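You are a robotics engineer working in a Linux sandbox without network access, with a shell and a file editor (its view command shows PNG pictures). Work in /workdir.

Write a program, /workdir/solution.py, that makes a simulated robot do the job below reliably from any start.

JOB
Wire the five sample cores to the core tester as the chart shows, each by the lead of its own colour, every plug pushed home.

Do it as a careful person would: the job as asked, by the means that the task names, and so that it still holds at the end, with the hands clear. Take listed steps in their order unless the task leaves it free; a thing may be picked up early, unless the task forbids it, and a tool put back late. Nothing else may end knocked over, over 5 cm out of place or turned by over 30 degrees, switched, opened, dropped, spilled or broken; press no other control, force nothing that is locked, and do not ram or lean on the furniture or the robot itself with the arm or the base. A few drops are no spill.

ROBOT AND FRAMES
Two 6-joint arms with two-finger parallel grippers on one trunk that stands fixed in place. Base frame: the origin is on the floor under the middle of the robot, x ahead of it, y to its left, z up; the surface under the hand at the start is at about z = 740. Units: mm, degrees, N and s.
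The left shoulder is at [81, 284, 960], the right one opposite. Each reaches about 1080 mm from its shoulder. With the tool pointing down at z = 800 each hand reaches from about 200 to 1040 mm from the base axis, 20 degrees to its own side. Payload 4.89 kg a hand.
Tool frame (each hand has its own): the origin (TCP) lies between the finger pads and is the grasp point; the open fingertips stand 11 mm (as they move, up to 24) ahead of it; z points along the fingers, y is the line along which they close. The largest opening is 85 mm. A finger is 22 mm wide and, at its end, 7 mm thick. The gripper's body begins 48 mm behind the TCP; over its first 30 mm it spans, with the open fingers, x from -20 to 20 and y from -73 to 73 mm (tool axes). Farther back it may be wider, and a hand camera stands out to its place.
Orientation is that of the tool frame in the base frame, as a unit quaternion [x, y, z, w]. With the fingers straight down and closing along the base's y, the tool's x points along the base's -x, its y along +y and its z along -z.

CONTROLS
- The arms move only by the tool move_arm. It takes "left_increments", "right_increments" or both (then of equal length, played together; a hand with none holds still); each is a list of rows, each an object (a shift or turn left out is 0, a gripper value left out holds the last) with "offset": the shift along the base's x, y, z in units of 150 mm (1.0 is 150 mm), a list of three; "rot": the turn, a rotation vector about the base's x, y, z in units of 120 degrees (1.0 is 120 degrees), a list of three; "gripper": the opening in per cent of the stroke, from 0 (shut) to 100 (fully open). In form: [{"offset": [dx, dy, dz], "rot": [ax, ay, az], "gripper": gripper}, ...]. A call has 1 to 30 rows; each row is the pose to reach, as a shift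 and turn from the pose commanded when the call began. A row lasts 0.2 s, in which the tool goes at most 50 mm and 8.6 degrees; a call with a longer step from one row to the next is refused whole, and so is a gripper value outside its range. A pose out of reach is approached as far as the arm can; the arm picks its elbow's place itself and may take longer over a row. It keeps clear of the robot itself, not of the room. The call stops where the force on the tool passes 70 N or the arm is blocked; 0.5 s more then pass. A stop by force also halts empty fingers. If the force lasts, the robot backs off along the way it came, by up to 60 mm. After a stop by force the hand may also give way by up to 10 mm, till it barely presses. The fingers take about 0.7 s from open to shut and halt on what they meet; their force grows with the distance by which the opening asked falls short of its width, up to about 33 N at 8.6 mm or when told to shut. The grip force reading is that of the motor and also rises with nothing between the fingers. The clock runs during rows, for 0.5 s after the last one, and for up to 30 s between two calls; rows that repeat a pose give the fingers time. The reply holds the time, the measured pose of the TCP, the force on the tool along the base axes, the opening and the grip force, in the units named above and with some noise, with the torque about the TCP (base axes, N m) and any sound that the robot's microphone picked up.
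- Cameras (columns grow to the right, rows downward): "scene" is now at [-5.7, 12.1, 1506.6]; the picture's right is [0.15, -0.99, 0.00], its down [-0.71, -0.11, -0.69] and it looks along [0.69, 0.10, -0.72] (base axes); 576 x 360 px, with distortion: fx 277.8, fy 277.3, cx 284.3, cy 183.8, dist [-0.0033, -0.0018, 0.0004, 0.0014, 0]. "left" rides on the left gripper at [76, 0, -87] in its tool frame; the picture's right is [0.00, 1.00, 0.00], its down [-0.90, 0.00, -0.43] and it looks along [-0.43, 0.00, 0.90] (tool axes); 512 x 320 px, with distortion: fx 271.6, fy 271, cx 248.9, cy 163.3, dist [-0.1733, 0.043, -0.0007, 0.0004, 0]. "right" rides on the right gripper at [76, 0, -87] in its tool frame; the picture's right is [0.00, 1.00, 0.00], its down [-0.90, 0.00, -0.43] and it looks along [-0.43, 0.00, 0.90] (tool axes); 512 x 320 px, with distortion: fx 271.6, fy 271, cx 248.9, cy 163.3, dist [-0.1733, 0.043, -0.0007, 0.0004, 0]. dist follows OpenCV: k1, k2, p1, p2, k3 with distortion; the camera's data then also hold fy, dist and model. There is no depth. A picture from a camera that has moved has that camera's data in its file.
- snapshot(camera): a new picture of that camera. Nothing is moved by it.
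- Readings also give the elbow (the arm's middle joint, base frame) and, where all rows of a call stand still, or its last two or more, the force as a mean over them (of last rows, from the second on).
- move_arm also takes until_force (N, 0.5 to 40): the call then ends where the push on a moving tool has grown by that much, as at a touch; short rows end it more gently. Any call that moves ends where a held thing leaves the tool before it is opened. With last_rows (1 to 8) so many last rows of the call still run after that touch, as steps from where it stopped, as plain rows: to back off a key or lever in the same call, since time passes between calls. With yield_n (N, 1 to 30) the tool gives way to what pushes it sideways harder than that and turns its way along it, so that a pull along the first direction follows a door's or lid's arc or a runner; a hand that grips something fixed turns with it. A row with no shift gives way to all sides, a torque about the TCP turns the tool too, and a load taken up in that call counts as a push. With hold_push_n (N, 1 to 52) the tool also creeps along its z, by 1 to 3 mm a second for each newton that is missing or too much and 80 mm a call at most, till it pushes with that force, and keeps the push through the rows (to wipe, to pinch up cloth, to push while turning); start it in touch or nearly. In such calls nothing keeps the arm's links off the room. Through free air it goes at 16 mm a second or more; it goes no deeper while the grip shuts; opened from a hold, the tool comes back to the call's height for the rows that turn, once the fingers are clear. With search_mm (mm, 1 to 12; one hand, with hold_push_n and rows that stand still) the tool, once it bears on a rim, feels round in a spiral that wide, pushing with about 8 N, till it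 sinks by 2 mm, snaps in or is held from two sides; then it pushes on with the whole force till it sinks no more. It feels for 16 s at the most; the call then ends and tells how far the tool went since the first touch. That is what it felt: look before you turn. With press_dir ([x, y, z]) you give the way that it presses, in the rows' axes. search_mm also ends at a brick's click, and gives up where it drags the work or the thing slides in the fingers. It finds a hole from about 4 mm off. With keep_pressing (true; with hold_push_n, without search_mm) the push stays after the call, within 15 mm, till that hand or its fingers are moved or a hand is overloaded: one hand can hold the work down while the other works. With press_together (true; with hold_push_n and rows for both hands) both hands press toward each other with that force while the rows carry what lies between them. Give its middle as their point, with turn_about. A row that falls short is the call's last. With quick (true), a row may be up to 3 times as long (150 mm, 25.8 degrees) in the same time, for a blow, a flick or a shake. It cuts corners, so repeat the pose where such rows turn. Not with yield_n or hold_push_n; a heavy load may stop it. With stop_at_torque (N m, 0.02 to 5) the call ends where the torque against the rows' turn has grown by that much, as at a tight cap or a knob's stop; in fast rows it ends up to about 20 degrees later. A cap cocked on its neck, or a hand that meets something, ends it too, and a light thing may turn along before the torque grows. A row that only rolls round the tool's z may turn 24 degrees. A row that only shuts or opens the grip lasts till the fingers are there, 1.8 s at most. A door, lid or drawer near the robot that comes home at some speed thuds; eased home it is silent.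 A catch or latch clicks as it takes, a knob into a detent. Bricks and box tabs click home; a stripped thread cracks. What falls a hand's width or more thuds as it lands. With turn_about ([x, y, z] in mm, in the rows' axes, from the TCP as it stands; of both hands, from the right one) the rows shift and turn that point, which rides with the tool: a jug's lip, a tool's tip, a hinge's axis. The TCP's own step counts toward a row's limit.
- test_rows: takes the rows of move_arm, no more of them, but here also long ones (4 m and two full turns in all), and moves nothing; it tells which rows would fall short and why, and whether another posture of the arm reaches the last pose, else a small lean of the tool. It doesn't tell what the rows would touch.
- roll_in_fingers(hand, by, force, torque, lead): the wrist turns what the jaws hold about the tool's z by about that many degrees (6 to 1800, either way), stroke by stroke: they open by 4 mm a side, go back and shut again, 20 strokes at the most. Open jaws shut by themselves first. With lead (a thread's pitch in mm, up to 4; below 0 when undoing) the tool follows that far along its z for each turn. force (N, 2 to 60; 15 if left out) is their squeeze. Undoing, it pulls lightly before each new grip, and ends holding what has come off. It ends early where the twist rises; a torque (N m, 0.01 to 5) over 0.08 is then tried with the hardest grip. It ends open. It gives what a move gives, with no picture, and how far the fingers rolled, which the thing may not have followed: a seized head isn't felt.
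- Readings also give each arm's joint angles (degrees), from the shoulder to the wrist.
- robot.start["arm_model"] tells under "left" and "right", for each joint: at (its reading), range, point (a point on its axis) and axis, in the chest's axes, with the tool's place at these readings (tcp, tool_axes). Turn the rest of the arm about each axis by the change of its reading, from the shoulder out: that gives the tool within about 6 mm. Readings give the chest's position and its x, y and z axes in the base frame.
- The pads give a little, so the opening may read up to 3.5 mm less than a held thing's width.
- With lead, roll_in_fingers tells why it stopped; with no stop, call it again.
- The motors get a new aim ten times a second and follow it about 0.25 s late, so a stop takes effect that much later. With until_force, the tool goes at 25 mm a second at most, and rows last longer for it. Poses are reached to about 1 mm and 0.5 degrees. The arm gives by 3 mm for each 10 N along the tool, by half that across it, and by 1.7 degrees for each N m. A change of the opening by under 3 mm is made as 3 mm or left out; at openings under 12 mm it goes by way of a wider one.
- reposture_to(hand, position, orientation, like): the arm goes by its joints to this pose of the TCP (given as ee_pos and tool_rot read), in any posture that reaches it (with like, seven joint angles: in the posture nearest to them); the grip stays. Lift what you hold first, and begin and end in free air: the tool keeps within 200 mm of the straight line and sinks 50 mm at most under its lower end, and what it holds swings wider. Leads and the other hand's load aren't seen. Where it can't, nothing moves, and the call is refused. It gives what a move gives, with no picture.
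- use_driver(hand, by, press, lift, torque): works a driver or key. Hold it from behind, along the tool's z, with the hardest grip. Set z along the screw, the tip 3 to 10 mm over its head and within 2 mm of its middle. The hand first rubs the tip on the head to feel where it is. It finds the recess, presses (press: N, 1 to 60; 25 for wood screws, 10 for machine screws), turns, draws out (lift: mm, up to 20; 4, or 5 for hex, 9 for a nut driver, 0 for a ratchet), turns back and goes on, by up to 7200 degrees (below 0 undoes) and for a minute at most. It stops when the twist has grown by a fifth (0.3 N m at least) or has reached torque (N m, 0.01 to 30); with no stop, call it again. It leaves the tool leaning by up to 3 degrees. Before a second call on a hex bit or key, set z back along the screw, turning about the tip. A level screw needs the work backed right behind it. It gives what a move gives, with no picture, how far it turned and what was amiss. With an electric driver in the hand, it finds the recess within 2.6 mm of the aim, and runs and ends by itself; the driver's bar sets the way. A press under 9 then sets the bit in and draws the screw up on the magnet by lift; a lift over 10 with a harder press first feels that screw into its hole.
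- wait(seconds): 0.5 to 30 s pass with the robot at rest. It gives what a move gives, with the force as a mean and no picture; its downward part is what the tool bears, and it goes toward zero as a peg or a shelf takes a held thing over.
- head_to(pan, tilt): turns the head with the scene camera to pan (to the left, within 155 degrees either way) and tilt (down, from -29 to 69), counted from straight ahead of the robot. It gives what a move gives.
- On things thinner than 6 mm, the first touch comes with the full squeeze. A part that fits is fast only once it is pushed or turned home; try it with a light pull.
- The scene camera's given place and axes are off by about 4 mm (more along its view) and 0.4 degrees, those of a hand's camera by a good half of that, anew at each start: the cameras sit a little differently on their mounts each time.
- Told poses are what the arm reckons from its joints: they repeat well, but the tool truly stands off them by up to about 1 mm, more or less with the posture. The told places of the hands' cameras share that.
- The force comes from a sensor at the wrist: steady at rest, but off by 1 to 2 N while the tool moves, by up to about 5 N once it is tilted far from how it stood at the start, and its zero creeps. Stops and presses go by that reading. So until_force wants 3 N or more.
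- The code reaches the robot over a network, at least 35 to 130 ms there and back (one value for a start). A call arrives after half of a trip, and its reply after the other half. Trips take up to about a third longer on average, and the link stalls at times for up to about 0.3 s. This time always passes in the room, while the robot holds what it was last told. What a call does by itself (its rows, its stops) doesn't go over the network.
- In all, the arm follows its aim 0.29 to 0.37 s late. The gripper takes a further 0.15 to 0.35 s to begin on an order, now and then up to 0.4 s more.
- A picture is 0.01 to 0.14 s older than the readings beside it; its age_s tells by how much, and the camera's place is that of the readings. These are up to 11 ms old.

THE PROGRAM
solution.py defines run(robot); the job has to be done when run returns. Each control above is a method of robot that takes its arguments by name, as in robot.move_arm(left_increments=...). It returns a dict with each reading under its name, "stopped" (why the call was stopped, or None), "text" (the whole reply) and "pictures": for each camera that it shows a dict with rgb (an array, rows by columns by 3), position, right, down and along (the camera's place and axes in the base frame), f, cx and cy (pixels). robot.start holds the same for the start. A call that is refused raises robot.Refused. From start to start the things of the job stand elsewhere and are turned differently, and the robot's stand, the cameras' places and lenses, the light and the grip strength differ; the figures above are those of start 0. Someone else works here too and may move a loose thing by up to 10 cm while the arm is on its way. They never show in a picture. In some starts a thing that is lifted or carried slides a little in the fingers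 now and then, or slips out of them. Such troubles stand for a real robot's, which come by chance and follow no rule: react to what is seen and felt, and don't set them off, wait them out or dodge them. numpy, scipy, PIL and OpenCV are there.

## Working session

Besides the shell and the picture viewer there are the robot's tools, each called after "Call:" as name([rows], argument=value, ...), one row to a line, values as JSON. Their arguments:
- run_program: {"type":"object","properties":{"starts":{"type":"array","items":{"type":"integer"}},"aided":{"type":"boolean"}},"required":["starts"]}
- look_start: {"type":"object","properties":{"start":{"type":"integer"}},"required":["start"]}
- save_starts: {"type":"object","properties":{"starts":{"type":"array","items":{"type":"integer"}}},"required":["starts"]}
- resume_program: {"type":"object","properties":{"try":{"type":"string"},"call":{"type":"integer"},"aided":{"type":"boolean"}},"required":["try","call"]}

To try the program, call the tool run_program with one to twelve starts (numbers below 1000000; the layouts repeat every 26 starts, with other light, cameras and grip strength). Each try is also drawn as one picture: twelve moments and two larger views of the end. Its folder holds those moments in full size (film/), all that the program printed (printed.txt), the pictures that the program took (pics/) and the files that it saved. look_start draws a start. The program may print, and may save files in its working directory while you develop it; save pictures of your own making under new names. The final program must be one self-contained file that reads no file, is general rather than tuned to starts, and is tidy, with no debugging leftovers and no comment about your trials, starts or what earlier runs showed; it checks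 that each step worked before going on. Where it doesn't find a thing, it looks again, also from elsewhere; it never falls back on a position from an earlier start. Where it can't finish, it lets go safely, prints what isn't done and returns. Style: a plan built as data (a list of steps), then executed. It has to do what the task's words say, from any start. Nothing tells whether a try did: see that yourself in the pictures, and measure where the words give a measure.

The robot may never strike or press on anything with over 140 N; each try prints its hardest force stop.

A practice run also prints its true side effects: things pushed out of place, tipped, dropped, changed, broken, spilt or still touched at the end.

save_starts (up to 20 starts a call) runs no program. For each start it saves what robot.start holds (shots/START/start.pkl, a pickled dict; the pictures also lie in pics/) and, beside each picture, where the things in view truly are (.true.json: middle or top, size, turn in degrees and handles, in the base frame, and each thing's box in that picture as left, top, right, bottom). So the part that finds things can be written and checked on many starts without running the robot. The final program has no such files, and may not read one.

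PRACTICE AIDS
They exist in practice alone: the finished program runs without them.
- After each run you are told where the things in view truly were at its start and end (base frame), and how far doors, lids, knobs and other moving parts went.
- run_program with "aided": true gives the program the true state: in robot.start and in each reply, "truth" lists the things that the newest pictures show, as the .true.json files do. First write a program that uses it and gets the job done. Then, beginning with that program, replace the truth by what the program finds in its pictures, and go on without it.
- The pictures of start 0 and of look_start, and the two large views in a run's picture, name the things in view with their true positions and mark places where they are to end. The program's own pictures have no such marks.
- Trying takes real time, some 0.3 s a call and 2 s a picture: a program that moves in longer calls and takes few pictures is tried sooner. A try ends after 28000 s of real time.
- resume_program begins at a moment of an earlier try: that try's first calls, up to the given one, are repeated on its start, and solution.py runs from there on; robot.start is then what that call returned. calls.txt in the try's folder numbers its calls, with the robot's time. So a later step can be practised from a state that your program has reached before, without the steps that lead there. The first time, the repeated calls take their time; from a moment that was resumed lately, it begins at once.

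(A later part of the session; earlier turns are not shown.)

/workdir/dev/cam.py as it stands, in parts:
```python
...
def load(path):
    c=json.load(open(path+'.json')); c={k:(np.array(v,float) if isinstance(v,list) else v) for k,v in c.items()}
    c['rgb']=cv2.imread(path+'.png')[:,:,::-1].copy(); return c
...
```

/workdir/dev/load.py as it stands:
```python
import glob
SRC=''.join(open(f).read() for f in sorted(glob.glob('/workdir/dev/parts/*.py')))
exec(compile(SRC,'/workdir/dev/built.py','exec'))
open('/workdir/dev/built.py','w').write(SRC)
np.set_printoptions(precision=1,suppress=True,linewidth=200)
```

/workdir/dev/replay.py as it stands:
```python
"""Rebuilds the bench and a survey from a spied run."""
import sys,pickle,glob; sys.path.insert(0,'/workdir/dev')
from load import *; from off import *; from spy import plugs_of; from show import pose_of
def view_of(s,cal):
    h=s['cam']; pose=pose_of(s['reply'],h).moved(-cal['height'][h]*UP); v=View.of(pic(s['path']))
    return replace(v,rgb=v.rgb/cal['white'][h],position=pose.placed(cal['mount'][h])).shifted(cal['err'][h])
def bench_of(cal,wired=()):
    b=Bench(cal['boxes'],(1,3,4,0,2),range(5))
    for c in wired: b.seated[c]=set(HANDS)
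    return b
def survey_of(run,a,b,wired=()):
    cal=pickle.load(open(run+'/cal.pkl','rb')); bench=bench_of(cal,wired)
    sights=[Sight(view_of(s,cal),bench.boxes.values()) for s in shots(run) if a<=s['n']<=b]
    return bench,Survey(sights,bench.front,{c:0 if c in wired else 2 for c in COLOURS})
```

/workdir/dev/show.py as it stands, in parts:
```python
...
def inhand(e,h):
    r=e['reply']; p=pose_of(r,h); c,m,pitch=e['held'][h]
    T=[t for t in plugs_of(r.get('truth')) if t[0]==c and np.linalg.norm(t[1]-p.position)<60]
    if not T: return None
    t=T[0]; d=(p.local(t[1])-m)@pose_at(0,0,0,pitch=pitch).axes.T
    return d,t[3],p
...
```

Call:
run_program(starts=[2073,2053,2067,2024,2004,2061,2071,2059,2060,2063,2065,2072], aided=true)

```text
start 2073: the program ran to its end; ended at 443 s after 221 calls; force stops 0; side effects: none; picture: runs/026_start2073/film.png
truly, at the start (base frame, mm): grey test lead middle [625.0, -14.0, 742.0]; test plug middle [605.0, 243.0, 746.0], turned 127.0 degrees; test plug middle [645.0, -271.0, 746.0], turned 7.0 degrees; green test lead middle [824.0, 196.0, 743.0]; test plug middle [808.0, 453.0, 746.0], turned 4.0 degrees; test plug middle [837.0, -62.0, 746.0], turned -177.0 degrees; brown test lead middle [780.0, -39.0, 743.0]; test plug middle [742.0, 216.0, 746.0], turned 9.0 degrees; test plug middle [817.0, -294.0, 746.0], turned -172.0 degrees; blue test lead middle [687.0, 23.0, 742.0]; test plug middle [645.0, 278.0, 746.0], turned 132.0 degrees; test plug middle [728.0, -231.0, 746.0], turned 12.0 degrees; black test lead middle [806.0, 69.0, 743.0]; test plug middle [801.0, 327.0, 746.0], turned 1.0 degrees; test plug middle [808.0, -189.0, 746.0], turned -180.0 degrees
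truly, at the end (base frame, mm): grey test lead middle [733.0, 14.0, 760.0]; test plug middle [863.0, 111.0, 785.0], turned -75.0 degrees; test plug middle [863.0, -75.0, 785.0], turned 137.0 degrees; green test lead middle [765.0, 16.0, 759.0]; test plug middle [863.0, 195.0, 785.0], turned -18.0 degrees; test plug middle [863.0, -159.0, 785.0], turned 95.0 degrees; brown test lead middle [737.0, 119.0, 760.0]; test plug middle [863.0, 237.0, 785.0], turned 57.0 degrees; test plug middle [863.0, 9.0, 785.0], turned -152.0 degrees; blue test lead middle [778.0, 81.0, 774.0]; test plug middle [863.0, 279.0, 785.0], turned -52.0 degrees; test plug middle [863.0, -117.0, 785.0], turned 117.0 degrees; black test lead middle [733.0, 53.0, 759.0]; test plug middle [863.0, 153.0, 785.0], turned -88.0 degrees; test plug middle [863.0, -33.0, 785.0], turned -95.0 degrees
The chart shows brown to 1, black to 2, grey to 3, blue to 4, green to 5.
All five cores are wired.

start 2053: the program ran to its end; ended at 409 s after 205 calls; force stops 0; side effects: none; picture: runs/026_start2053/film.png
truly, at the start (base frame, mm): grey test lead middle [666.0, 86.0, 742.0]; test plug middle [660.0, 344.0, 746.0], turned 124.0 degrees; test plug middle [672.0, -171.0, 746.0], turned 4.0 degrees; green test lead middle [699.0, 31.0, 743.0]; test plug middle [692.0, 289.0, 746.0], turned 2.0 degrees; test plug middle [705.0, -227.0, 746.0], turned -179.0 degrees; brown test lead middle [740.0, 74.0, 743.0]; test plug middle [739.0, 332.0, 746.0], turned 1.0 degrees; test plug middle [739.0, -184.0, 746.0], turned 179.0 degrees; blue test lead middle [815.0, 165.0, 742.0]; test plug middle [786.0, 421.0, 746.0], turned 62.0 degrees; test plug middle [844.0, -92.0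, 746.0], turned 9.0 degrees; black test lead middle [797.0, -42.0, 743.0]; test plug middle [802.0, 216.0, 746.0], turned -1.0 degrees; test plug middle [789.0, -300.0, 746.0], turned 178.0 degrees
truly, at the end (base frame, mm): grey test lead middle [733.0, 14.0, 762.0]; test plug middle [863.0, 111.0, 785.0], turned 49.0 degrees; test plug middle [863.0, -75.0, 785.0], turned 99.0 degrees; green test lead middle [761.0, 17.0, 771.0]; test plug middle [863.0, 195.0, 785.0], turned -61.0 degrees; test plug middle [863.0, -159.0, 785.0], turned -85.0 degrees; brown test lead middle [737.0, 118.0, 762.0]; test plug middle [863.0, 237.0, 785.0], turned -63.0 degrees; test plug middle [863.0, 9.0, 785.0], turned -146.0 degrees; blue test lead middle [780.0, 80.0, 770.0]; test plug middle [863.0, 279.0, 785.0], turned -57.0 degrees; test plug middle [863.0, -117.0, 785.0], turned 90.0 degrees; black test lead middle [734.0, 55.0, 757.0]; test plug middle [863.0, 153.0, 785.0], turned -87.0 degrees; test plug middle [863.0, -33.0, 785.0], turned -95.0 degrees
The chart shows brown to 1, black to 2, grey to 3, blue to 4, green to 5.
All five cores are wired.

start 2067: the program ran to its end; ended at 433 s after 215 calls; force stops 0; side effects: none; picture: runs/026_start2067/film.png
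truly, at the start (base frame, mm): grey test lead middle [683.0, -59.0, 742.0]; test plug middle [657.0, 198.0, 746.0], turned 54.0 degrees; test plug middle [710.0, -315.0, 746.0], turned 9.0 degrees; green test lead middle [655.0, 36.0, 743.0]; test plug middle [619.0, 291.0, 746.0], turned 9.0 degrees; test plug middle [689.0, -220.0, 746.0], turned -172.0 degrees; brown test lead middle [713.0, 74.0, 743.0]; test plug middle [680.0, 330.0, 746.0], turned 8.0 degrees; test plug middle [745.0, -182.0, 746.0], turned -173.0 degrees; blue test lead middle [839.0, 117.0, 742.0]; test plug middle [834.0, 374.0, 746.0], turned 124.0 degrees; test plug middle [844.0, -141.0, 746.0], turned 4.0 degrees; black test lead middle [781.0, 10.0, 743.0]; test plug middle [757.0, 267.0, 746.0], turned 6.0 degrees; test plug middle [803.0, -247.0, 746.0], turned -175.0 degrees
truly, at the end (base frame, mm): grey test lead middle [733.0, 15.0, 761.0]; test plug middle [863.0, 111.0, 785.0], turned -74.0 degrees; test plug middle [863.0, -75.0, 785.0], turned 135.0 degrees; green test lead middle [761.0, 16.0, 771.0]; test plug middle [863.0, 195.0, 785.0], turned 56.0 degrees; test plug middle [863.0, -159.0, 785.0], turned 103.0 degrees; brown test lead middle [737.0, 119.0, 761.0]; test plug middle [863.0, 237.0, 785.0], turned -86.0 degrees; test plug middle [863.0, 9.0, 785.0], turned -146.0 degrees; blue test lead middle [780.0, 81.0, 770.0]; test plug middle [863.0, 279.0, 785.0], turned 63.0 degrees; test plug middle [863.0, -117.0, 785.0], turned 94.0 degrees; black test lead middle [735.0, 52.0, 757.0]; test plug middle [863.0, 153.0, 785.0], turned -85.0 degrees; test plug middle [863.0, -33.0, 785.0], turned -101.0 degrees
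The chart shows brown to 1, black to 2, grey to 3, blue to 4, green to 5.
All five cores are wired.

start 2024: the program ran to its end; ended at 401 s after 205 calls; force stops 0; side effects: none; picture: runs/026_start2024/film.png
truly, at the start (base frame, mm): grey test lead middle [730.0, -64.0, 743.0]; test plug middle [648.0, 177.0, 747.0], turned 10.0 degrees; test plug middle [769.0, -316.0, 746.0], turned -178.0 degrees; green test lead middle [689.0, 113.0, 743.0]; test plug middle [676.0, 367.0, 746.0], turned 10.0 degrees; test plug middle [728.0, -132.0, 747.0], turned -144.0 degrees; brown test lead middle [732.0, -5.0, 743.0]; test plug middle [752.0, 250.0, 746.0], turned 179.0 degrees; test plug middle [696.0, -259.0, 746.0], turned -5.0 degrees; blue test lead middle [849.0, 157.0, 742.0]; test plug middle [861.0, 415.0, 746.0], turned 120.0 degrees; test plug middle [838.0, -100.0, 746.0], turned 0.0 degrees; black test lead middle [795.0, 87.0, 743.0]; test plug middle [792.0, 345.0, 746.0], turned 1.0 degrees; test plug middle [797.0, -171.0, 746.0], turned -180.0 degrees
truly, at the end (base frame, mm): grey test lead middle [733.0, 23.0, 760.0]; test plug middle [863.0, 111.0, 785.0], turned -88.0 degrees; test plug middle [863.0, -75.0, 785.0], turned -93.0 degrees; green test lead middle [763.0, 13.0, 769.0]; test plug middle [863.0, 195.0, 785.0], turned -86.0 degrees; test plug middle [863.0, -159.0, 785.0], turned 92.0 degrees; brown test lead middle [737.0, 114.0, 760.0]; test plug middle [863.0, 237.0, 785.0], turned 81.0 degrees; test plug middle [863.0, 9.0, 785.0], turned 100.0 degrees; blue test lead middle [785.0, 80.0, 759.0]; test plug middle [863.0, 279.0, 785.0], turned -88.0 degrees; test plug middle [863.0, -117.0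, 785.0], turned 91.0 degrees; black test lead middle [734.0, 54.0, 759.0]; test plug middle [863.0, 153.0, 785.0], turned -84.0 degrees; test plug middle [863.0, -33.0, 785.0], turned -93.0 degrees
The chart shows brown to 1, black to 2, grey to 3, blue to 4, green to 5.
All five cores are wired.

start 2004: the program ran to its end; ended at 412 s after 210 calls; force stops 0; side effects: none; picture: runs/026_start2004/film.png
truly, at the start (base frame, mm): grey test lead middle [631.0, 107.0, 742.0]; test plug middle [652.0, 364.0, 746.0], turned 118.0 degrees; test plug middle [609.0, -150.0, 746.0], turned -2.0 degrees; green test lead middle [672.0, 148.0, 743.0]; test plug middle [697.0, 405.0, 746.0], turned -5.0 degrees; test plug middle [645.0, -109.0, 746.0], turned 174.0 degrees; brown test lead middle [694.0, 76.0, 743.0]; test plug middle [725.0, 332.0, 746.0], turned -7.0 degrees; test plug middle [660.0, -180.0, 746.0], turned 172.0 degrees; blue test lead middle [852.0, 139.0, 742.0]; test plug middle [860.0, 397.0, 746.0], turned 121.0 degrees; test plug middle [844.0, -119.0, 746.0], turned 1.0 degrees; black test lead middle [767.0, 103.0, 743.0]; test plug middle [820.0, 355.0, 746.0], turned -12.0 degrees; test plug middle [712.0, -149.0, 746.0], turned 167.0 degrees
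truly, at the end (base frame, mm): grey test lead middle [733.0, 64.0, 762.0]; test plug middle [863.0, 161.0, 785.0], turned 76.0 degrees; test plug middle [863.0, -25.0, 785.0], turned -149.0 degrees; green test lead middle [761.0, 67.0, 771.0]; test plug middle [863.0, 245.0, 785.0], turned 12.0 degrees; test plug middle [863.0, -108.0, 785.0], turned -124.0 degrees; brown test lead middle [736.0, 170.0, 762.0]; test plug middle [863.0, 287.0, 785.0], turned -87.0 degrees; test plug middle [863.0, 59.0, 785.0], turned -96.0 degrees; blue test lead middle [780.0, 132.0, 770.0]; test plug middle [863.0, 329.0, 785.0], turned 87.0 degrees; test plug middle [863.0, -66.0, 785.0], turned 92.0 degrees; black test lead middle [734.0, 104.0, 757.0]; test plug middle [863.0, 203.0, 785.0], turned 83.0 degrees; test plug middle [863.0, 17.0, 785.0], turned -120.0 degrees
The chart shows brown to 1, black to 2, grey to 3, blue to 4, green to 5.
All five cores are wired.

start 2061: the program ran to its end; ended at 465 s after 232 calls; force stops 0; side effects: none; picture: runs/026_start2061/film.png
truly, at the start (base frame, mm): grey test lead middle [631.0, 16.0, 742.0]; test plug middle [620.0, 274.0, 746.0], turned 125.0 degrees; test plug middle [642.0, -241.0, 746.0], turned 5.0 degrees; green test lead middle [675.0, 106.0, 743.0]; test plug middle [643.0, 362.0, 746.0], turned 7.0 degrees; test plug middle [714.0, -149.0, 747.0], turned -155.0 degrees; brown test lead middle [804.0, -79.0, 743.0]; test plug middle [719.0, 164.0, 747.0], turned 12.0 degrees; test plug middle [867.0, -329.0, 746.0], turned -168.0 degrees; blue test lead middle [729.0, 26.0, 742.0]; test plug middle [774.0, 280.0, 746.0], turned 153.0 degrees; test plug middle [683.0, -228.0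, 746.0], turned -4.0 degrees; black test lead middle [805.0, 65.0, 743.0]; test plug middle [857.0, 316.0, 746.0], turned -9.0 degrees; test plug middle [768.0, -187.0, 746.0], turned -175.0 degrees
truly, at the end (base frame, mm): grey test lead middle [734.0, 15.0, 760.0]; test plug middle [863.0, 111.0, 785.0], turned 28.0 degrees; test plug middle [863.0, -75.0, 785.0], turned 106.0 degrees; green test lead middle [762.0, 16.0, 768.0]; test plug middle [863.0, 195.0, 785.0], turned -85.0 degrees; test plug middle [863.0, -159.0, 785.0], turned -100.0 degrees; brown test lead middle [737.0, 117.0, 760.0]; test plug middle [863.0, 237.0, 785.0], turned -80.0 degrees; test plug middle [863.0, 9.0, 785.0], turned -154.0 degrees; blue test lead middle [779.0, 81.0, 774.0]; test plug middle [863.0, 279.0, 785.0], turned 38.0 degrees; test plug middle [863.0, -117.0, 785.0], turned 101.0 degrees; black test lead middle [734.0, 53.0, 758.0]; test plug middle [863.0, 153.0, 785.0], turned 21.0 degrees; test plug middle [863.0, -33.0, 785.0], turned -98.0 degrees
The chart shows brown to 1, black to 2, grey to 3, blue to 4, green to 5.
All five cores are wired.

start 2071: the program ran to its end; ended at 480 s after 228 calls; force stops 0; side effects: none; picture: runs/026_start2071/film.png
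truly, at the start (base frame, mm): grey test lead middle [669.0, 137.0, 743.0]; test plug middle [670.0, 391.0, 746.0], turned 5.0 degrees; test plug middle [667.0, -114.0, 746.0], turned -167.0 degrees; green test lead middle [708.0, 121.0, 743.0]; test plug middle [705.0, 379.0, 746.0], turned 1.0 degrees; test plug middle [709.0, -137.0, 746.0], turned 180.0 degrees; brown test lead middle [684.0, 12.0, 744.0]; test plug middle [635.0, 263.0, 746.0], turned 8.0 degrees; test plug middle [700.0, -244.0, 746.0], turned -178.0 degrees; blue test lead middle [821.0, 167.0, 743.0]; test plug middle [859.0, 416.0, 746.0], turned -1.0 degrees; test plug middle [821.0, -73.0, 747.0], turned -143.0 degrees; black test lead middle [795.0, -46.0, 743.0]; test plug middle [796.0, 201.0, 747.0], turned -148.0 degrees; test plug middle [768.0, -297.0, 747.0], turned 4.0 degrees
truly, at the end (base frame, mm): grey test lead middle [734.0, 64.0, 759.0]; test plug middle [863.0, 161.0, 785.0], turned -79.0 degrees; test plug middle [863.0, -25.0, 785.0], turned 116.0 degrees; green test lead middle [762.0, 66.0, 768.0]; test plug middle [863.0, 245.0, 785.0], turned -77.0 degrees; test plug middle [863.0, -109.0, 785.0], turned 108.0 degrees; brown test lead middle [737.0, 169.0, 760.0]; test plug middle [863.0, 287.0, 785.0], turned 77.0 degrees; test plug middle [863.0, 59.0, 785.0], turned -115.0 degrees; blue test lead middle [777.0, 133.0, 773.0]; test plug middle [863.0, -67.0, 785.0], turned 90.0 degrees; test plug middle [863.0, 329.0, 785.0], turned 90.0 degrees; black test lead middle [735.0, 104.0, 757.0]; test plug middle [863.0, 203.0, 785.0], turned 88.0 degrees; test plug middle [863.0, 17.0, 785.0], turned 96.0 degrees
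The chart shows brown to 1, black to 2, grey to 3, blue to 4, green to 5.
pick_up: the blue plug is not held alone: the fingers shut to 2 mm
All five cores are wired.

start 2059: the program ran to its end; ended at 498 s after 242 calls; force stops 0; side effects: none; picture: runs/026_start2059/film.png
truly, at the start (base frame, mm): grey test lead middle [755.0, -115.0, 743.0]; test plug middle [744.0, 142.0, 746.0], turned 7.0 degrees; test plug middle [754.0, -372.0, 746.0], turned 179.0 degrees; green test lead middle [800.0, 116.0, 743.0]; test plug middle [801.0, 371.0, 746.0], turned 173.0 degrees; test plug middle [855.0, -133.0, 746.0], turned 16.0 degrees; brown test lead middle [689.0, -18.0, 743.0]; test plug middle [636.0, 234.0, 746.0], turned 13.0 degrees; test plug middle [745.0, -269.0, 746.0], turned -173.0 degrees; blue test lead middle [744.0, -36.0, 742.0]; test plug middle [775.0, 217.0, 746.0], turned 164.0 degrees; test plug middle [690.0, -287.0, 746.0], turned 3.0 degrees; black test lead middle [823.0, -11.0, 743.0]; test plug middle [836.0, 245.0, 746.0], turned 178.0 degrees; test plug middle [819.0, -268.0, 746.0], turned 2.0 degrees
truly, at the end (base frame, mm): grey test lead middle [734.0, -36.0, 759.0]; test plug middle [863.0, 61.0, 785.0], turned -88.0 degrees; test plug middle [863.0, -125.0, 785.0], turned 95.0 degrees; green test lead middle [765.0, -35.0, 769.0]; test plug middle [863.0, -209.0, 785.0], turned -90.0 degrees; test plug middle [863.0, 145.0, 785.0], turned -90.0 degrees; brown test lead middle [737.0, 68.0, 762.0]; test plug middle [863.0, 187.0, 785.0], turned -86.0 degrees; test plug middle [863.0, -41.0, 785.0], turned -95.0 degrees; blue test lead middle [777.0, 32.0, 775.0]; test plug middle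 [863.0, 229.0, 785.0], turned 50.0 degrees; test plug middle [863.0, -167.0, 785.0], turned -168.0 degrees; black test lead middle [733.0, 10.0, 760.0]; test plug middle [863.0, 103.0, 785.0], turned -90.0 degrees; test plug middle [863.0, -83.0, 785.0], turned -89.0 degrees
The chart shows brown to 1, black to 2, grey to 3, blue to 4, green to 5.
All five cores are wired.

start 2060: the program ran to its end; ended at 513 s after 259 calls; force stops 0; side effects: none; picture: runs/026_start2060/film.png
truly, at the start (base frame, mm): grey test lead middle [672.0, -72.0, 742.0]; test plug middle [682.0, 186.0, 746.0], turned 120.0 degrees; test plug middle [662.0, -330.0, 746.0], turned 1.0 degrees; green test lead middle [636.0, 47.0, 743.0]; test plug middle [643.0, 305.0, 746.0], turned -1.0 degrees; test plug middle [626.0, -211.0, 746.0], turned 178.0 degrees; brown test lead middle [844.0, -77.0, 743.0]; test plug middle [833.0, 180.0, 746.0], turned 3.0 degrees; test plug middle [852.0, -335.0, 746.0], turned -179.0 degrees; blue test lead middle [737.0, 79.0, 743.0]; test plug middle [768.0, 328.0, 746.0], turned 155.0 degrees; test plug middle [780.0, -173.0, 746.0], turned 11.0 degrees; black test lead middle [750.0, -14.0, 743.0]; test plug middle [798.0, 233.0, 746.0], turned 179.0 degrees; test plug middle [722.0, -258.0, 746.0], turned 15.0 degrees
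truly, at the end (base frame, mm): grey test lead middle [734.0, 14.0, 759.0]; test plug middle [863.0, 111.0, 785.0], turned 49.0 degrees; test plug middle [863.0, -75.0, 785.0], turned 98.0 degrees; green test lead middle [762.0, 16.0, 768.0]; test plug middle [863.0, 195.0, 785.0], turned -64.0 degrees; test plug middle [863.0, -159.0, 785.0], turned 156.0 degrees; brown test lead middle [738.0, 117.0, 758.0]; test plug middle [863.0, 237.0, 785.0], turned -72.0 degrees; test plug middle [863.0, 9.0, 785.0], turned -107.0 degrees; blue test lead middle [779.0, 81.0, 773.0]; test plug middle [863.0, 279.0, 785.0], turned 68.0 degrees; test plug middle [863.0, -117.0, 785.0], turned 177.0 degrees; black test lead middle [733.0, 54.0, 759.0]; test plug middle [863.0, 153.0, 785.0], turned -63.0 degrees; test plug middle [863.0, -33.0, 785.0], turned -98.0 degrees
The chart shows brown to 1, black to 2, grey to 3, blue to 4, green to 5.
All five cores are wired.

start 2063: the program ran to its end; ended at 500 s after 237 calls; force stops 0; side effects: none; picture: runs/026_start2063/film.png
truly, at the start (base frame, mm): grey test lead middle [648.0, -195.0, 742.0]; test plug middle [633.0, 63.0, 746.0], turned 58.0 degrees; test plug middle [662.0, -452.0, 746.0], turned 6.0 degrees; green test lead middle [661.0, -4.0, 743.0]; test plug middle [629.0, 252.0, 746.0], turned 7.0 degrees; test plug middle [691.0, -260.0, 746.0], turned -174.0 degrees; brown test lead middle [799.0, -158.0, 743.0]; test plug middle [736.0, 91.0, 746.0], turned 13.0 degrees; test plug middle [859.0, -409.0, 746.0], turned -167.0 degrees; blue test lead middle [829.0, 56.0, 743.0]; test plug middle [820.0, 314.0, 746.0], turned -177.0 degrees; test plug middle [839.0, -202.0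, 746.0], turned 3.0 degrees; black test lead middle [797.0, -65.0, 744.0]; test plug middle [809.0, 190.0, 746.0], turned 6.0 degrees; test plug middle [765.0, -319.0, 746.0], turned 175.0 degrees
truly, at the end (base frame, mm): grey test lead middle [734.0, -85.0, 760.0]; test plug middle [863.0, 11.0, 785.0], turned 82.0 degrees; test plug middle [863.0, -175.0, 785.0], turned 103.0 degrees; green test lead middle [762.0, -85.0, 769.0]; test plug middle [863.0, 95.0, 785.0], turned -82.0 degrees; test plug middle [863.0, -259.0, 785.0], turned 98.0 degrees; brown test lead middle [738.0, 16.0, 757.0]; test plug middle [863.0, 137.0, 785.0], turned -75.0 degrees; test plug middle [863.0, -91.0, 785.0], turned 159.0 degrees; blue test lead middle [780.0, -20.0, 769.0]; test plug middle [863.0, 179.0, 785.0], turned -52.0 degrees; test plug middle [863.0, -217.0, 785.0], turned 93.0 degrees; black test lead middle [734.0, -44.0, 760.0]; test plug middle [863.0, -133.0, 785.0], turned -79.0 degrees; test plug middle [863.0, 53.0, 785.0], turned 100.0 degrees
The chart shows brown to 1, black to 2, grey to 3, blue to 4, green to 5.
All five cores are wired.

start 2065: the program ran to its end; ended at 454 s after 221 calls; force stops 0; side effects: none; picture: runs/026_start2065/film.png
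truly, at the start (base frame, mm): grey test lead middle [644.0, 14.0, 742.0]; test plug middle [639.0, 272.0, 746.0], turned 124.0 degrees; test plug middle [650.0, -244.0, 746.0], turned 4.0 degrees; green test lead middle [705.0, 82.0, 743.0]; test plug middle [698.0, 340.0, 746.0], turned 2.0 degrees; test plug middle [709.0, -176.0, 746.0], turned -179.0 degrees; brown test lead middle [743.0, -31.0, 743.0]; test plug middle [743.0, 227.0, 746.0], turned 0.0 degrees; test plug middle [741.0, -289.0, 746.0], turned 179.0 degrees; blue test lead middle [844.0, 176.0, 742.0]; test plug middle [859.0, 434.0, 746.0], turned 52.0 degrees; test plug middle [830.0, -81.0, 746.0], turned 0.0 degrees; black test lead middle [813.0, 52.0, 743.0]; test plug middle [841.0, 308.0, 746.0], turned -6.0 degrees; test plug middle [783.0, -205.0, 746.0], turned 173.0 degrees
truly, at the end (base frame, mm): grey test lead middle [734.0, 14.0, 760.0]; test plug middle [863.0, 111.0, 785.0], turned -80.0 degrees; test plug middle [863.0, -75.0, 785.0], turned 110.0 degrees; green test lead middle [761.0, 17.0, 769.0]; test plug middle [863.0, 195.0, 785.0], turned 50.0 degrees; test plug middle [863.0, -159.0, 785.0], turned -180.0 degrees; brown test lead middle [737.0, 120.0, 760.0]; test plug middle [863.0, 237.0, 785.0], turned 83.0 degrees; test plug middle [863.0, 9.0, 785.0], turned 128.0 degrees; blue test lead middle [786.0, 80.0, 758.0]; test plug middle [863.0, 279.0, 785.0], turned 73.0 degrees; test plug middle [863.0, -117.0, 785.0], turned 96.0 degrees; black test lead middle [734.0, 53.0, 758.0]; test plug middle [863.0, -33.0, 785.0], turned 87.0 degrees; test plug middle [863.0, 153.0, 785.0], turned 93.0 degrees
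The chart shows brown to 1, black to 2, grey to 3, blue to 4, green to 5.
All five cores are wired.

start 2072: the program ran to its end; ended at 495 s after 237 calls; force stops 0; side effects: none; picture: runs/026_start2072/film.png
truly, at the start (base frame, mm): grey test lead middle [684.0, -70.0, 743.0]; test plug middle [645.0, 185.0, 746.0], turned 4.0 degrees; test plug middle [706.0, -327.0, 746.0], turned 177.0 degrees; green test lead middle [673.0, -45.0, 743.0]; test plug middle [706.0, 200.0, 746.0], turned 11.0 degrees; test plug middle [640.0, -293.0, 746.0], turned -175.0 degrees; brown test lead middle [838.0, -117.0, 743.0]; test plug middle [843.0, 141.0, 746.0], turned -1.0 degrees; test plug middle [831.0, -375.0, 746.0], turned 178.0 degrees; blue test lead middle [799.0, 85.0, 743.0]; test plug middle [858.0, 333.0, 746.0], turned -8.0 degrees; test plug middle [780.0, -163.0, 746.0], turned -170.0 degrees; black test lead middle [824.0, -11.0, 743.0]; test plug middle [820.0, 246.0, 746.0], turned 1.0 degrees; test plug middle [819.0, -269.0, 746.0], turned 178.0 degrees
truly, at the end (base frame, mm): grey test lead middle [733.0, -36.0, 762.0]; test plug middle [863.0, 61.0, 785.0], turned -90.0 degrees; test plug middle [863.0, -125.0, 785.0], turned 112.0 degrees; green test lead middle [762.0, -34.0, 767.0]; test plug middle [863.0, 145.0, 785.0], turned -88.0 degrees; test plug middle [863.0, -209.0, 785.0], turned -93.0 degrees; brown test lead middle [738.0, 63.0, 760.0]; test plug middle [863.0, -41.0, 785.0], turned 90.0 degrees; test plug middle [863.0, 187.0, 785.0], turned 90.0 degrees; blue test lead middle [785.0, 31.0, 759.0]; test plug middle [863.0, 229.0, 785.0], turned -88.0 degrees; test plug middle [863.0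, -167.0, 785.0], turned -99.0 degrees; black test lead middle [734.0, 5.0, 758.0]; test plug middle [863.0, 103.0, 785.0], turned -73.0 degrees; test plug middle [863.0, -83.0, 785.0], turned 95.0 degrees
The chart shows brown to 1, black to 2, grey to 3, blue to 4, green to 5.
All five cores are wired.
```

```bash
cd /workdir; python dev/summ.py runs/026_start*; cat runs/026_start2071/trace.txt | cut -c1-260
```

```text
== runs/026_start2004 t=412 calls 210 drags 0 | All five cores are wired.
       doubts {}
== runs/026_start2024 t=401 calls 205 drags 0 | All five cores are wired.
       doubts {}
== runs/026_start2053 t=409 calls 205 drags 0 | All five cores are wired.
       doubts {}
== runs/026_start2059 t=498 calls 242 drags 1 | All five cores are wired.
       doubts {}
== runs/026_start2060 t=513 calls 259 drags 2 | All five cores are wired.
       doubts {('grey', 'right'): 2.5}
       doubts {('grey', 'right'): 3.0}
       doubts {}
   slide 93 push_home right brown [ 2.6  0.1 -1.4  2. ]
   slide 162 push_home left grey [ 2.7  0.4 -0.9  1.1]
   slide 197 push_home right blue [ 2.7 -0.1 -1.   0.9]
   slide 241 push_home right grey [ 5.8  0.  -1.6 -0.6]
   slide 252 push_home right grey [ 8.  -0.1 -1.3  0.4]
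== runs/026_start2061 t=465 calls 232 drags 2 | All five cores are wired.
       doubts {}
   slide 121 push_home right brown [ 2.3  0.1 -1.1  2. ]
   slide 152 push_home left grey [ 2.4  0.1 -1.   2. ]
== runs/026_start2063 t=500 calls 237 drags 1 | All five cores are wired.
       doubts {}
== runs/026_start2065 t=454 calls 221 drags 0 | All five cores are wired.
       doubts {}
== runs/026_start2067 t=433 calls 215 drags 0 | All five cores are wired.
       doubts {}
   stop 53 feel_for_socket stopped in row 12 (right hand): the force on the tool changed by as mu
   stop 55 feel_for_socket stopped in row 8 (right hand): the force on the tool changed by as muc
   stop 57 feel_for_socket stopped in row 8 (right hand): the force on the tool changed by as muc
   stop 59 feel_for_socket stopped in row 8 (right hand): the force on the tool changed by as muc
   stop 61 feel_for_socket stopped in row 8 (right hand): the force on the tool changed by as muc
== runs/026_start2071 t=480 calls 228 drags 0 | All five cores are wired.
   #65 t=101 pick_up {'right': ('blue', arr SETBACK the blue plug is not held alone: the fingers shut to 2 mm
       doubts {}
== runs/026_start2072 t=495 calls 237 drags 1 | All five cores are wired.
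       doubts {}
== runs/026_start2073 t=443 calls 221 drags 1 | All five cores are wired.
       doubts {}
   slide 113 push_home left black [ 2.2  0.2 -1.5  2. ]
   slide 146 push_home left brown [ 2.2  0.4 -0.7  0.9]
   slide 179 push_home left grey [ 2.8  0.  -1.4  1. ]
   slide 212 push_home left blue [ 2.3  0.  -0.9  1. ]
   slide 214 push_home right blue [ 2.3  0.2 -1.1  2. ]
key 528
#0 t=0 measure_boxes
#23 t=16 read_chart
#26 t=20 survey_bench
    {'brown': [([633, 264], 0.97), ([699, -244], 0.94)], 'black': [([767, -297], 0.98), ([794, 203], 0.97)], 'grey': [([669, 393], 0.92), ([666, -116], 0.91)], 'blue': [([821, -75], 0.99), ([857, 419], 0.97)], 'green': [([708, -138], 0.98), ([704, 381], 0.97)]
#32 t=32 pick_up {'left': ('black', array([794., 203.]), 108), 'right': ('black', array([ 767., -297.]), -88)}
#41 t=50 lift 40
#42 t=51 draw_clear
#44 t=69 measure_grips
    grips {'left': ([-8.8, -0.2, 21.0], 6), 'right': ([-8.6, -0.1, 20.9], 6)}
#50 t=74 line_up
#51 t=77 feel_for_socket left
#52 t=81 feel_for_socket right
#53 t=84 push_home left
#55 t=88 push_home right
#57 t=93 leave_seated
#59 t=97 survey_bench
    {'brown': [([635, 265], 0.96), ([701, -245], 0.94)], 'grey': [([670, 394], 0.92), ([667, -115], 0.9)], 'blue': [([870, 423], 0.97), ([754, 22], 0.88)], 'green': [([705, 381], 0.99), ([709, -138], 0.98)]}
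#65 t=101 pick_up {'right': ('blue', array([754.,  22.]), -43)}
   SETBACK the blue plug is not held alone: the fingers shut to 2 mm
#70 t=112 let_go
#72 t=117 survey_bench
    {'brown': [([635, 265], 0.96), ([701, -245], 0.94)], 'grey': [([670, 393], 0.91), ([667, -116], 0.89)], 'blue': [([866, 428], 0.97), ([752, 12], 0.87)], 'green': [([705, 379], 0.98), ([709, -141], 0.98)]}
#78 t=123 pick_up {'left': ('blue', array([866., 428.]), 37)}
#83 t=135 lift 25
#84 t=136 lay_afresh left [ 615. -305.]
#89 t=180 put_down
#92 t=185 survey_bench
    {'brown': [([635, 265], 0.96), ([700, -246], 0.95)], 'grey': [([667, -116], 0.9), ([670, 393], 0.88)], 'blue': [([607, 210], 0.96), ([606, -306], 0.95)], 'green': [([708, -140], 0.98), ([705, 379], 0.98)]}
#98 t=193 pick_up {'left': ('brown', array([635., 265.]), 103), 'right': ('brown', array([ 700., -246.]), -90)}
#107 t=210 lift 40
#108 t=212 draw_clear
#110 t=235 measure_grips
    grips {'left': ([-8.8, -0.5, 21.0], 6), 'right': ([-8.8, 0.1, 21.1], 6)}
#116 t=241 line_up
#117 t=244 feel_for_socket left
#118 t=247 feel_for_socket right
#119 t=251 push_home left
#121 t=255 push_home right
#123 t=259 leave_seated
#125 t=263 survey_bench
    {'grey': [([670, 394], 0.93), ([667, -116], 0.92)], 'blue': [([606, -306], 0.96), ([607, 210], 0.95)], 'green': [([705, 380], 0.98), ([709, -140], 0.98)]}
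#131 t=268 pick_up {'left': ('grey', array([670., 394.]), 94), 'right': ('grey', array([ 667., -116.]), -76)}
#140 t=285 lift 40
#141 t=286 draw_clear
#143 t=308 measure_grips
    grips {'left': ([-8.0, 0.5, 21.0], 6), 'right': ([-8.3, -0.2, 20.9], 6)}
#149 t=314 line_up
#150 t=316 feel_for_socket left
#151 t=320 feel_for_socket right
#152 t=324 push_home left
#154 t=328 push_home right
#156 t=332 leave_seated
#158 t=336 survey_bench
    {'blue': [([601, 210], 0.96), ([600, -306], 0.96)], 'green': [([709, -140], 0.97), ([705, 380], 0.97)]}
#164 t=341 pick_up {'left': ('green', array([705., 380.]), 89), 'right': ('green', array([ 709., -140.]), -89)}
#173 t=358 lift 40
#174 t=359 draw_clear
#176 t=378 measure_grips
    grips {'left': ([-9.0, 0.6, 21.2], 6), 'right': ([-8.9, 0.2, 21.1], 6)}
#182 t=384 line_up
#183 t=387 feel_for_socket left
#184 t=390 feel_for_socket right
#185 t=394 push_home left
#187 t=398 push_home right
#189 t=403 leave_seated
#191 t=407 survey_bench
    {'blue': [([600, -306], 0.96), ([601, 210], 0.95)]}
#197 t=411 pick_up {'left': ('blue', array([601., 210.]), 89), 'right': ('blue', array([ 600., -306.]), -77)}
#206 t=428 lift 40
#207 t=429 draw_clear
#209 t=446 measure_grips
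    grips {'left': ([-8.2, 0.2, 21.3], 6), 'right': ([-8.9, -0.1, 21.0], 6)}
#215 t=452 line_up
#216 t=455 feel_for_socket left
#217 t=458 feel_for_socket right
#218 t=462 push_home left
#220 t=466 push_home right
#222 t=470 leave_seated
#224 t=475 inspect
    doubts {}
#227 t=477 park
```

View /workdir/runs/026_start2071/film.png

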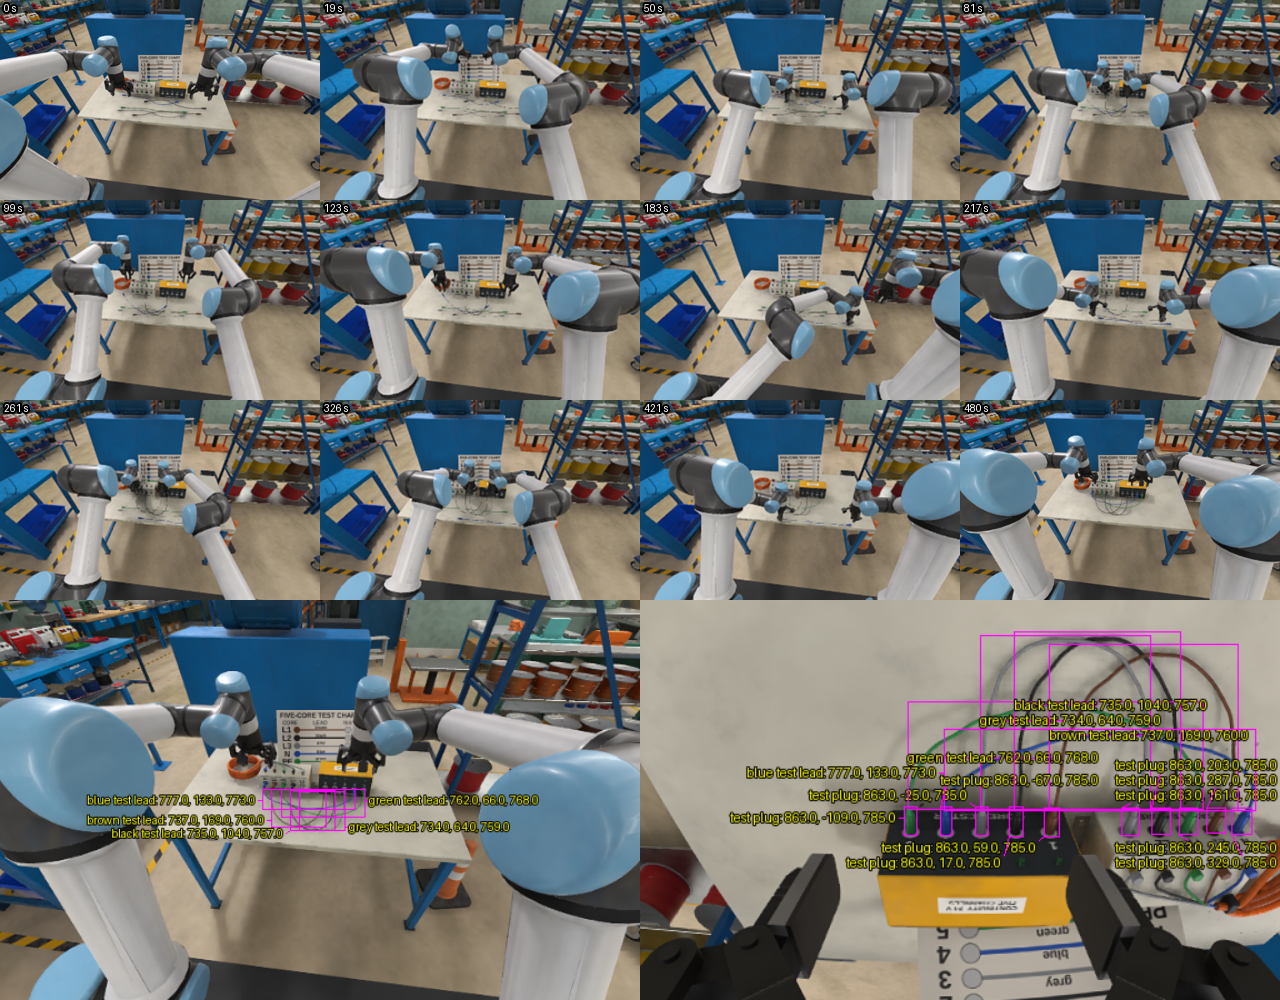

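```bash
cd /workdir; cat tmp/insp.py; echo ----; python dev/show.py runs/026_start2067 44 66 | cut -c1-250; echo; sed -n 1,16p runs/026_start2067/trace.txt | cut -c1-250
```

```text
import sys; sys.path.insert(0,'/workdir/dev')
from replay import *
from collections import defaultdict
R=defaultdict(list)
for run in sorted(glob.glob('runs/01[1-9]_*')):
    cal=pickle.load(open(run+'/cal.pkl','rb')); bench=bench_of(cal)
    for s in shots(run):
        if s['tag']!='inspect' and (not s['tag'].endswith('survey_bench') or s['reply'][s['cam']+'_ee_pos'][0]<800 or s['n']>280): continue
        h=s['cam']; box=bench.boxes[h]; T=[t for t in plugs_of(s['truth']) if t[1][2]>780]
        if not T: continue
        v=view_of(s,cal)
        for c in COLOURS:
            p=Plug(c,bench.sockets[c][h]-HOME*box.inward,box.inward)
            there=any(np.linalg.norm(t[1]-p.middle)<5 for t in T)
            R[s['tag']=='inspect',c,h,there].append(standing_out(v,p))
for k in sorted(R):
    x=np.array([a for a in R[k] if a is not None]); print(k,len(R[k]),'none',len(R[k])-len(x),*(np.percentile(x,[0,10,50,90,100]) if len(x) else []))
----
44 draw_clear | l [743.4 153.8 933.2] [0 6 0] F[ 0 0 -1] w12.8 ih[1. 0.9 1.8] t91 | r [744.9 -31.1 934.1] [0 6 0] F[0 0 0] w12.8 ih[0.3 1.6 0.8] t90 
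45 measure_grips | l [735.6 153.2 855.5] [ 0 -12  0] F[0 0 0] w12.8 ih[0.9 0.4 2.2] t73 | r [735.5 -30.7 855.9] [ 0 -12  0] F[0 0 1] w12.8 ih[-0.1 0.9 1.4] t72 
46 measure_grips snapshot {'camera': 'left'}
47 measure_grips snapshot {'camera': 'right'}
48 measure_grips | l [764.9 153.7 845.1] [ 0 -12  0] F[0 0 0] w12.8 ih[0.7 0.9 1.5] t73 | r [766. -30.2 845.8] [ 0 -12  0] F[0 0 1] w12.8 ih[-0.6 1.6 1.4] t72 
49 measure_grips snapshot {'camera': 'left'}
50 measure_grips snapshot {'camera': 'right'}
51 line_up | l [828.2 153.5 803.5] [0 6 0] F[0 0 0] w12.8 ih[1.2 1.1 2.6] t91 | r [829. -31. 803.4] [0 6 0] F[0 0 1] w12.8 ih[0.2 1.5 1.6] t90 
52 feel_for_socket | l [844.9 152.7 802.5] [0 6 0] F[-5 0 -1] w12.8 ih[1.4 1. 2.5] t91 
53 feel_for_socket | r [839.6 -31.7 803.2] [0 6 0] F[-1 0 1] w12.8 ih[-0.4 1.1 1.8] t90 stopped in row 12 (right hand): the force on the tool changed by as much as was 
54 feel_for_socket | r [833.7 -30.2 803.5] [0 6 0] F[0 0 0] w12.8 ih[0.5 1.6 1.2] t91 
55 feel_for_socket | r [838.1 -30.2 803.2] [0 6 0] F[-1 0 0] w12.8 ih[0.2 1.6 0.5] t91 stopped in row 8 (right hand): the force on the tool changed by as much as was a
56 feel_for_socket | r [833.9 -30.1 806.4] [0 6 0] F[0 0 0] w12.8 ih[0.3 1.6 1.3] t91 
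57 feel_for_socket | r [838.1 -31. 806.3] [0 6 0] F[-1 0 0] w12.8 ih[0.2 1.3 1.5] t90 stopped in row 8 (right hand): the force on the tool changed by as much as was a
58 feel_for_socket | r [833.8 -31.2 800.6] [0 6 0] F[0 0 1] w12.8 ih[0.5 1.7 1.2] t90 
59 feel_for_socket | r [838.2 -30.8 800. ] [0 6 0] F[-1 0 0] w12.8 ih[0.1 1.3 0.8] t90 stopped in row 8 (right hand): the force on the tool changed by as much as was a
60 feel_for_socket | r [833.7 -28.5 804.1] [0 6 0] F[0 0 0] w12.8 ih[0.6 0.8 0.6] t91 
61 feel_for_socket | r [838.3 -28.4 803.4] [0 6 0] F[-1 0 0] w12.8 ih[0.1 0.8 1.4] t90 stopped in row 8 (right hand): the force on the tool changed by as much as was a
62 feel_for_socket | r [833.6 -33.6 803.1] [0 7 0] F[0 0 0] w12.8 ih[0.5 0.9 1.5] t91 
63 feel_for_socket | r [846.4 -32.5 803.7] [0 6 0] F[-6 0 2] w12.8 ih[-0.  0.9 1.1] t90 
64 push_home | l [852.1 152.7 802.8] [0 5 0] F[-26  3  4] w12.8 ih[0.6 0.9 2.5] t90  heard: snap
65 push_home | l [851.7 152.8 802.3] [0 6 0] F[-4 0 -1] w12.8 ih[0.7 0.8 2.8] t91 
66 push_home | r [853.1 -32.4 803.4] [0 5 0] F[-25 -3  4] w12.8 ih[-0.3 0.9 1.6] t90  heard: snap

key 526
#0 t=0 measure_boxes
#23 t=18 read_chart
#26 t=21 survey_bench
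    {'brown': [([744, -182], 0.96), ([679, 329], 0.96)], 'black': [([755, 267], 0.99), ([803, -247], 0.97)], 'grey': [([708, -315], 0.85), ([655, 197], 0.78)], 'blue': [([843, -142], 0.99), ([832, 374], 0.97)], 'green': [([688, -221], 0.98), ([618, 2
#32 t=33 pick_up {'left': ('black', array([755., 267.]), 95), 'right': ('black', array([ 803., -247.]), -85)}
#41 t=50 lift 40
#42 t=52 draw_clear
#44 t=66 measure_grips
    grips {'left': ([-8.5, -0.6, 21.0], 6), 'right': ([-8.7, -1.4, 20.9], 6)}
#50 t=73 line_up
#51 t=76 feel_for_socket left
#52 t=79 feel_for_socket right
#63 t=99 push_home left
#65 t=104 push_home right
#67 t=108 leave_seated
```

```bash
cd /workdir; cat dev/replay.py dev/show.py; python dev/show.py runs/026_start2071 59 71 | cut -c1-250
```

```text
"""Rebuilds the bench and a survey from a spied run."""
import sys,pickle,glob; sys.path.insert(0,'/workdir/dev')
from load import *; from off import *; from spy import plugs_of; from show import pose_of
def view_of(s,cal):
    h=s['cam']; pose=pose_of(s['reply'],h).moved(-cal['height'][h]*UP); v=View.of(pic(s['path']))
    return replace(v,rgb=v.rgb/cal['white'][h],position=pose.placed(cal['mount'][h])).shifted(cal['err'][h])
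def bench_of(cal,wired=()):
    b=Bench(cal['boxes'],(1,3,4,0,2),range(5))
    for c in wired: b.seated[c]=set(HANDS)
    return b
def survey_of(run,a,b,wired=()):
    cal=pickle.load(open(run+'/cal.pkl','rb')); bench=bench_of(cal,wired)
    sights=[Sight(view_of(s,cal),bench.boxes.values()) for s in shots(run) if a<=s['n']<=b]
    return bench,Survey(sights,bench.front,{c:0 if c in wired else 2 for c in COLOURS})
"""show.py RUN [from to]: one line for each call"""
import sys,pickle; sys.path.insert(0,'/workdir/dev')
from load import *; from spy import plugs_of
def pose_of(r,h):
    rig=Rig.__new__(Rig); rig.readings=r; rig.height_error={h:0}; return rig.pose(h)
def inhand(e,h):
    r=e['reply']; p=pose_of(r,h); c,m,pitch=e['held'][h]
    T=[t for t in plugs_of(r.get('truth')) if t[0]==c and np.linalg.norm(t[1]-p.position)<60]
    if not T: return None
    t=T[0]; d=(p.local(t[1])-m)@pose_at(0,0,0,pitch=pitch).axes.T
    return d,t[3],p
if __name__=='__main__':
    L=pickle.load(open(sys.argv[1]+'/spy.pkl','rb')); a,b=map(int,sys.argv[2:4]) if len(sys.argv)>2 else (0,9999)
    for e in L:
        if not a<=e['n']<=b: continue
        r=e['reply']
        if e['name']!='move_arm': print(e['n'],e['tag'],e['name'],e['kw']); continue
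        if 0: print(e['n'],e['tag'],'snap',e['kw']['camera']); continue
        s=f"{e['n']} {e['tag'].split('/')[-1]}"
        for h in HANDS:
            if h+'_increments' in e['kw']:
                p=pose_of(r,h); s+=f" | {h[0]} {p.position} {p.angles.round().astype(int)} F{np.round(r[h+'_ft_force']).astype(int)} w{r[h+'_width']}"
                if h in e['held'] and (q:=inhand(e,h)): s+=f" ih{q[0]} t{q[1]}"
        print(s.replace('  ',' '),(r['stopped'] or '')[:80],*[l for l in r['text'].splitlines() if l.startswith('heard')])
59 withdraw | l [847.8 203.5 899.1] [0 6 0] F[ 0 0 -1] w22.4 | r [846.5 16.5 898.8] [0 6 0] F[0 0 0] w22.4 
60 survey_bench | l [852.5 339.8 948.8] [ 0 -8 0] F[0 0 1] w22.4 | r [ 853. -119.8 949. ] [ 0 -8 0] F[0 0 0] w22.4 
61 survey_bench snapshot {'camera': 'left'}
62 survey_bench snapshot {'camera': 'right'}
63 survey_bench | l [697.5 339.4 948.7] [ 0 -8 0] F[0 0 0] w22.4 | r [ 696.7 -119.8 948.4] [ 0 -8 0] F[ 0 -1 1] w22.4 
64 survey_bench snapshot {'camera': 'left'}
65 survey_bench snapshot {'camera': 'right'}
66 hover | l [624.6 650.3 978.8] [0 0 0] F[0 0 0] w22.4 | r [758.3 18.2 823.8] [-43  6  0] F[0 0 0] w22.4 
67 pick_up/locate snapshot {'camera': 'right'}
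68 pick_up | r [746.4 29.5 821.8] [-42  2  0] F[0 0 0] w22.4 
69 close_on | r [747.9 28.2 767.9] [-42  2  0] F[2 0 2] w22.4 
70 close_on | r [748.8 29.9 775.8] [-42  2  0] F[ 0 3 18] w2.3 
71 withdraw | r [749.3 29.9 776.2] [-42  2  0] F[0 0 4] w21.4 
```

```bash
cd /workdir; cat > tmp/ihy.py <<'E'
import sys,pickle,glob; sys.path.insert(0,'/workdir/dev')
from load import *; from show import inhand,pose_of; from spy import plugs_of
R=[]
for run in sorted(glob.glob('runs/01[6-9]_*')+glob.glob('runs/026_*')):
    L=pickle.load(open(run+'/spy.pkl','rb')); cal=pickle.load(open(run+'/cal.pkl','rb'))
    for e in L:
        if e['tag']=='line_up':
            for h in e['held']:
                q=inhand(e,h)
                if q is None: continue
                c,m,pitch=e['held'][h]
                R.append((h=='left',m[1],q[0][1],q[0][0],q[0][2],run>'runs/025'))
R=np.array(R,float); np.set_printoptions(precision=2)
for l in (0,1):
    r=R[R[:,0]==l]; print('left' if l else 'right',len(r),'grip y',r[:,1].mean().round(2),r[:,1].std().round(2),'err',r[:,2].mean().round(2),r[:,2].std().round(2),'err if zeroed',(r[:,1]+r[:,2]).mean().round(2),(r[:,1]+r[:,2]).std().round(2),'corr',np.corrcoef(r[:,1],r[:,2])[0,1].round(2), 'x',r[:,3].mean().round(2),r[:,3].std().round(2),'z',r[:,4].mean().round(2),r[:,4].std().round(2))
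E
python tmp/ihy.py; sed -i "s#runs/01\[1-9\]_\*#runs/026_*#" tmp/insp.py; python tmp/insp.py
```

```text
right 215 grip y -0.14 0.38 err -0.27 2.69 err if zeroed -0.41 2.64 corr -0.21 x -0.63 0.96 z 0.38 5.15
left 215 grip y 0.09 0.37 err 0.2 1.31 err if zeroed 0.29 1.23 corr -0.35 x -0.86 1.47 z 0.09 6.24
(False, 'black', 'left', False) 7 none 7
(False, 'black', 'left', True) 44 none 0 -2.0 -2.0 -2.0 0.0 0.0
(False, 'black', 'right', False) 7 none 7
(False, 'black', 'right', True) 44 none 0 -2.0 -2.0 -1.5 -0.5 1.5
(False, 'blue', 'left', False) 26 none 26
(False, 'blue', 'left', True) 25 none 0 -2.0 -1.5 -1.0 0.0 0.5
(False, 'blue', 'right', False) 26 none 25 3.0 3.0 3.0 3.0 3.0
(False, 'blue', 'right', True) 25 none 0 -1.5 -1.0 0.0 0.5 0.5
(False, 'brown', 'left', False) 25 none 25
(False, 'brown', 'left', True) 26 none 0 -1.0 -1.0 -0.25 1.25 1.5
(False, 'brown', 'right', False) 25 none 25
(False, 'brown', 'right', True) 26 none 0 -2.0 -2.0 -1.25 0.0 0.5
(False, 'green', 'left', False) 41 none 41
(False, 'green', 'left', True) 10 none 0 -1.5 -1.5 0.0 0.5 0.5
(False, 'green', 'right', False) 41 none 41
(False, 'green', 'right', True) 10 none 0 -1.5 -1.5 -1.0 -0.9000000000000004 0.0
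(False, 'grey', 'left', False) 33 none 33
(False, 'grey', 'left', True) 18 none 0 -2.0 -2.0 -0.5 0.5 1.5
(False, 'grey', 'right', False) 33 none 33
(False, 'grey', 'right', True) 18 none 0 -1.0 -0.1499999999999999 0.5 1.8000000000000007 3.0
```

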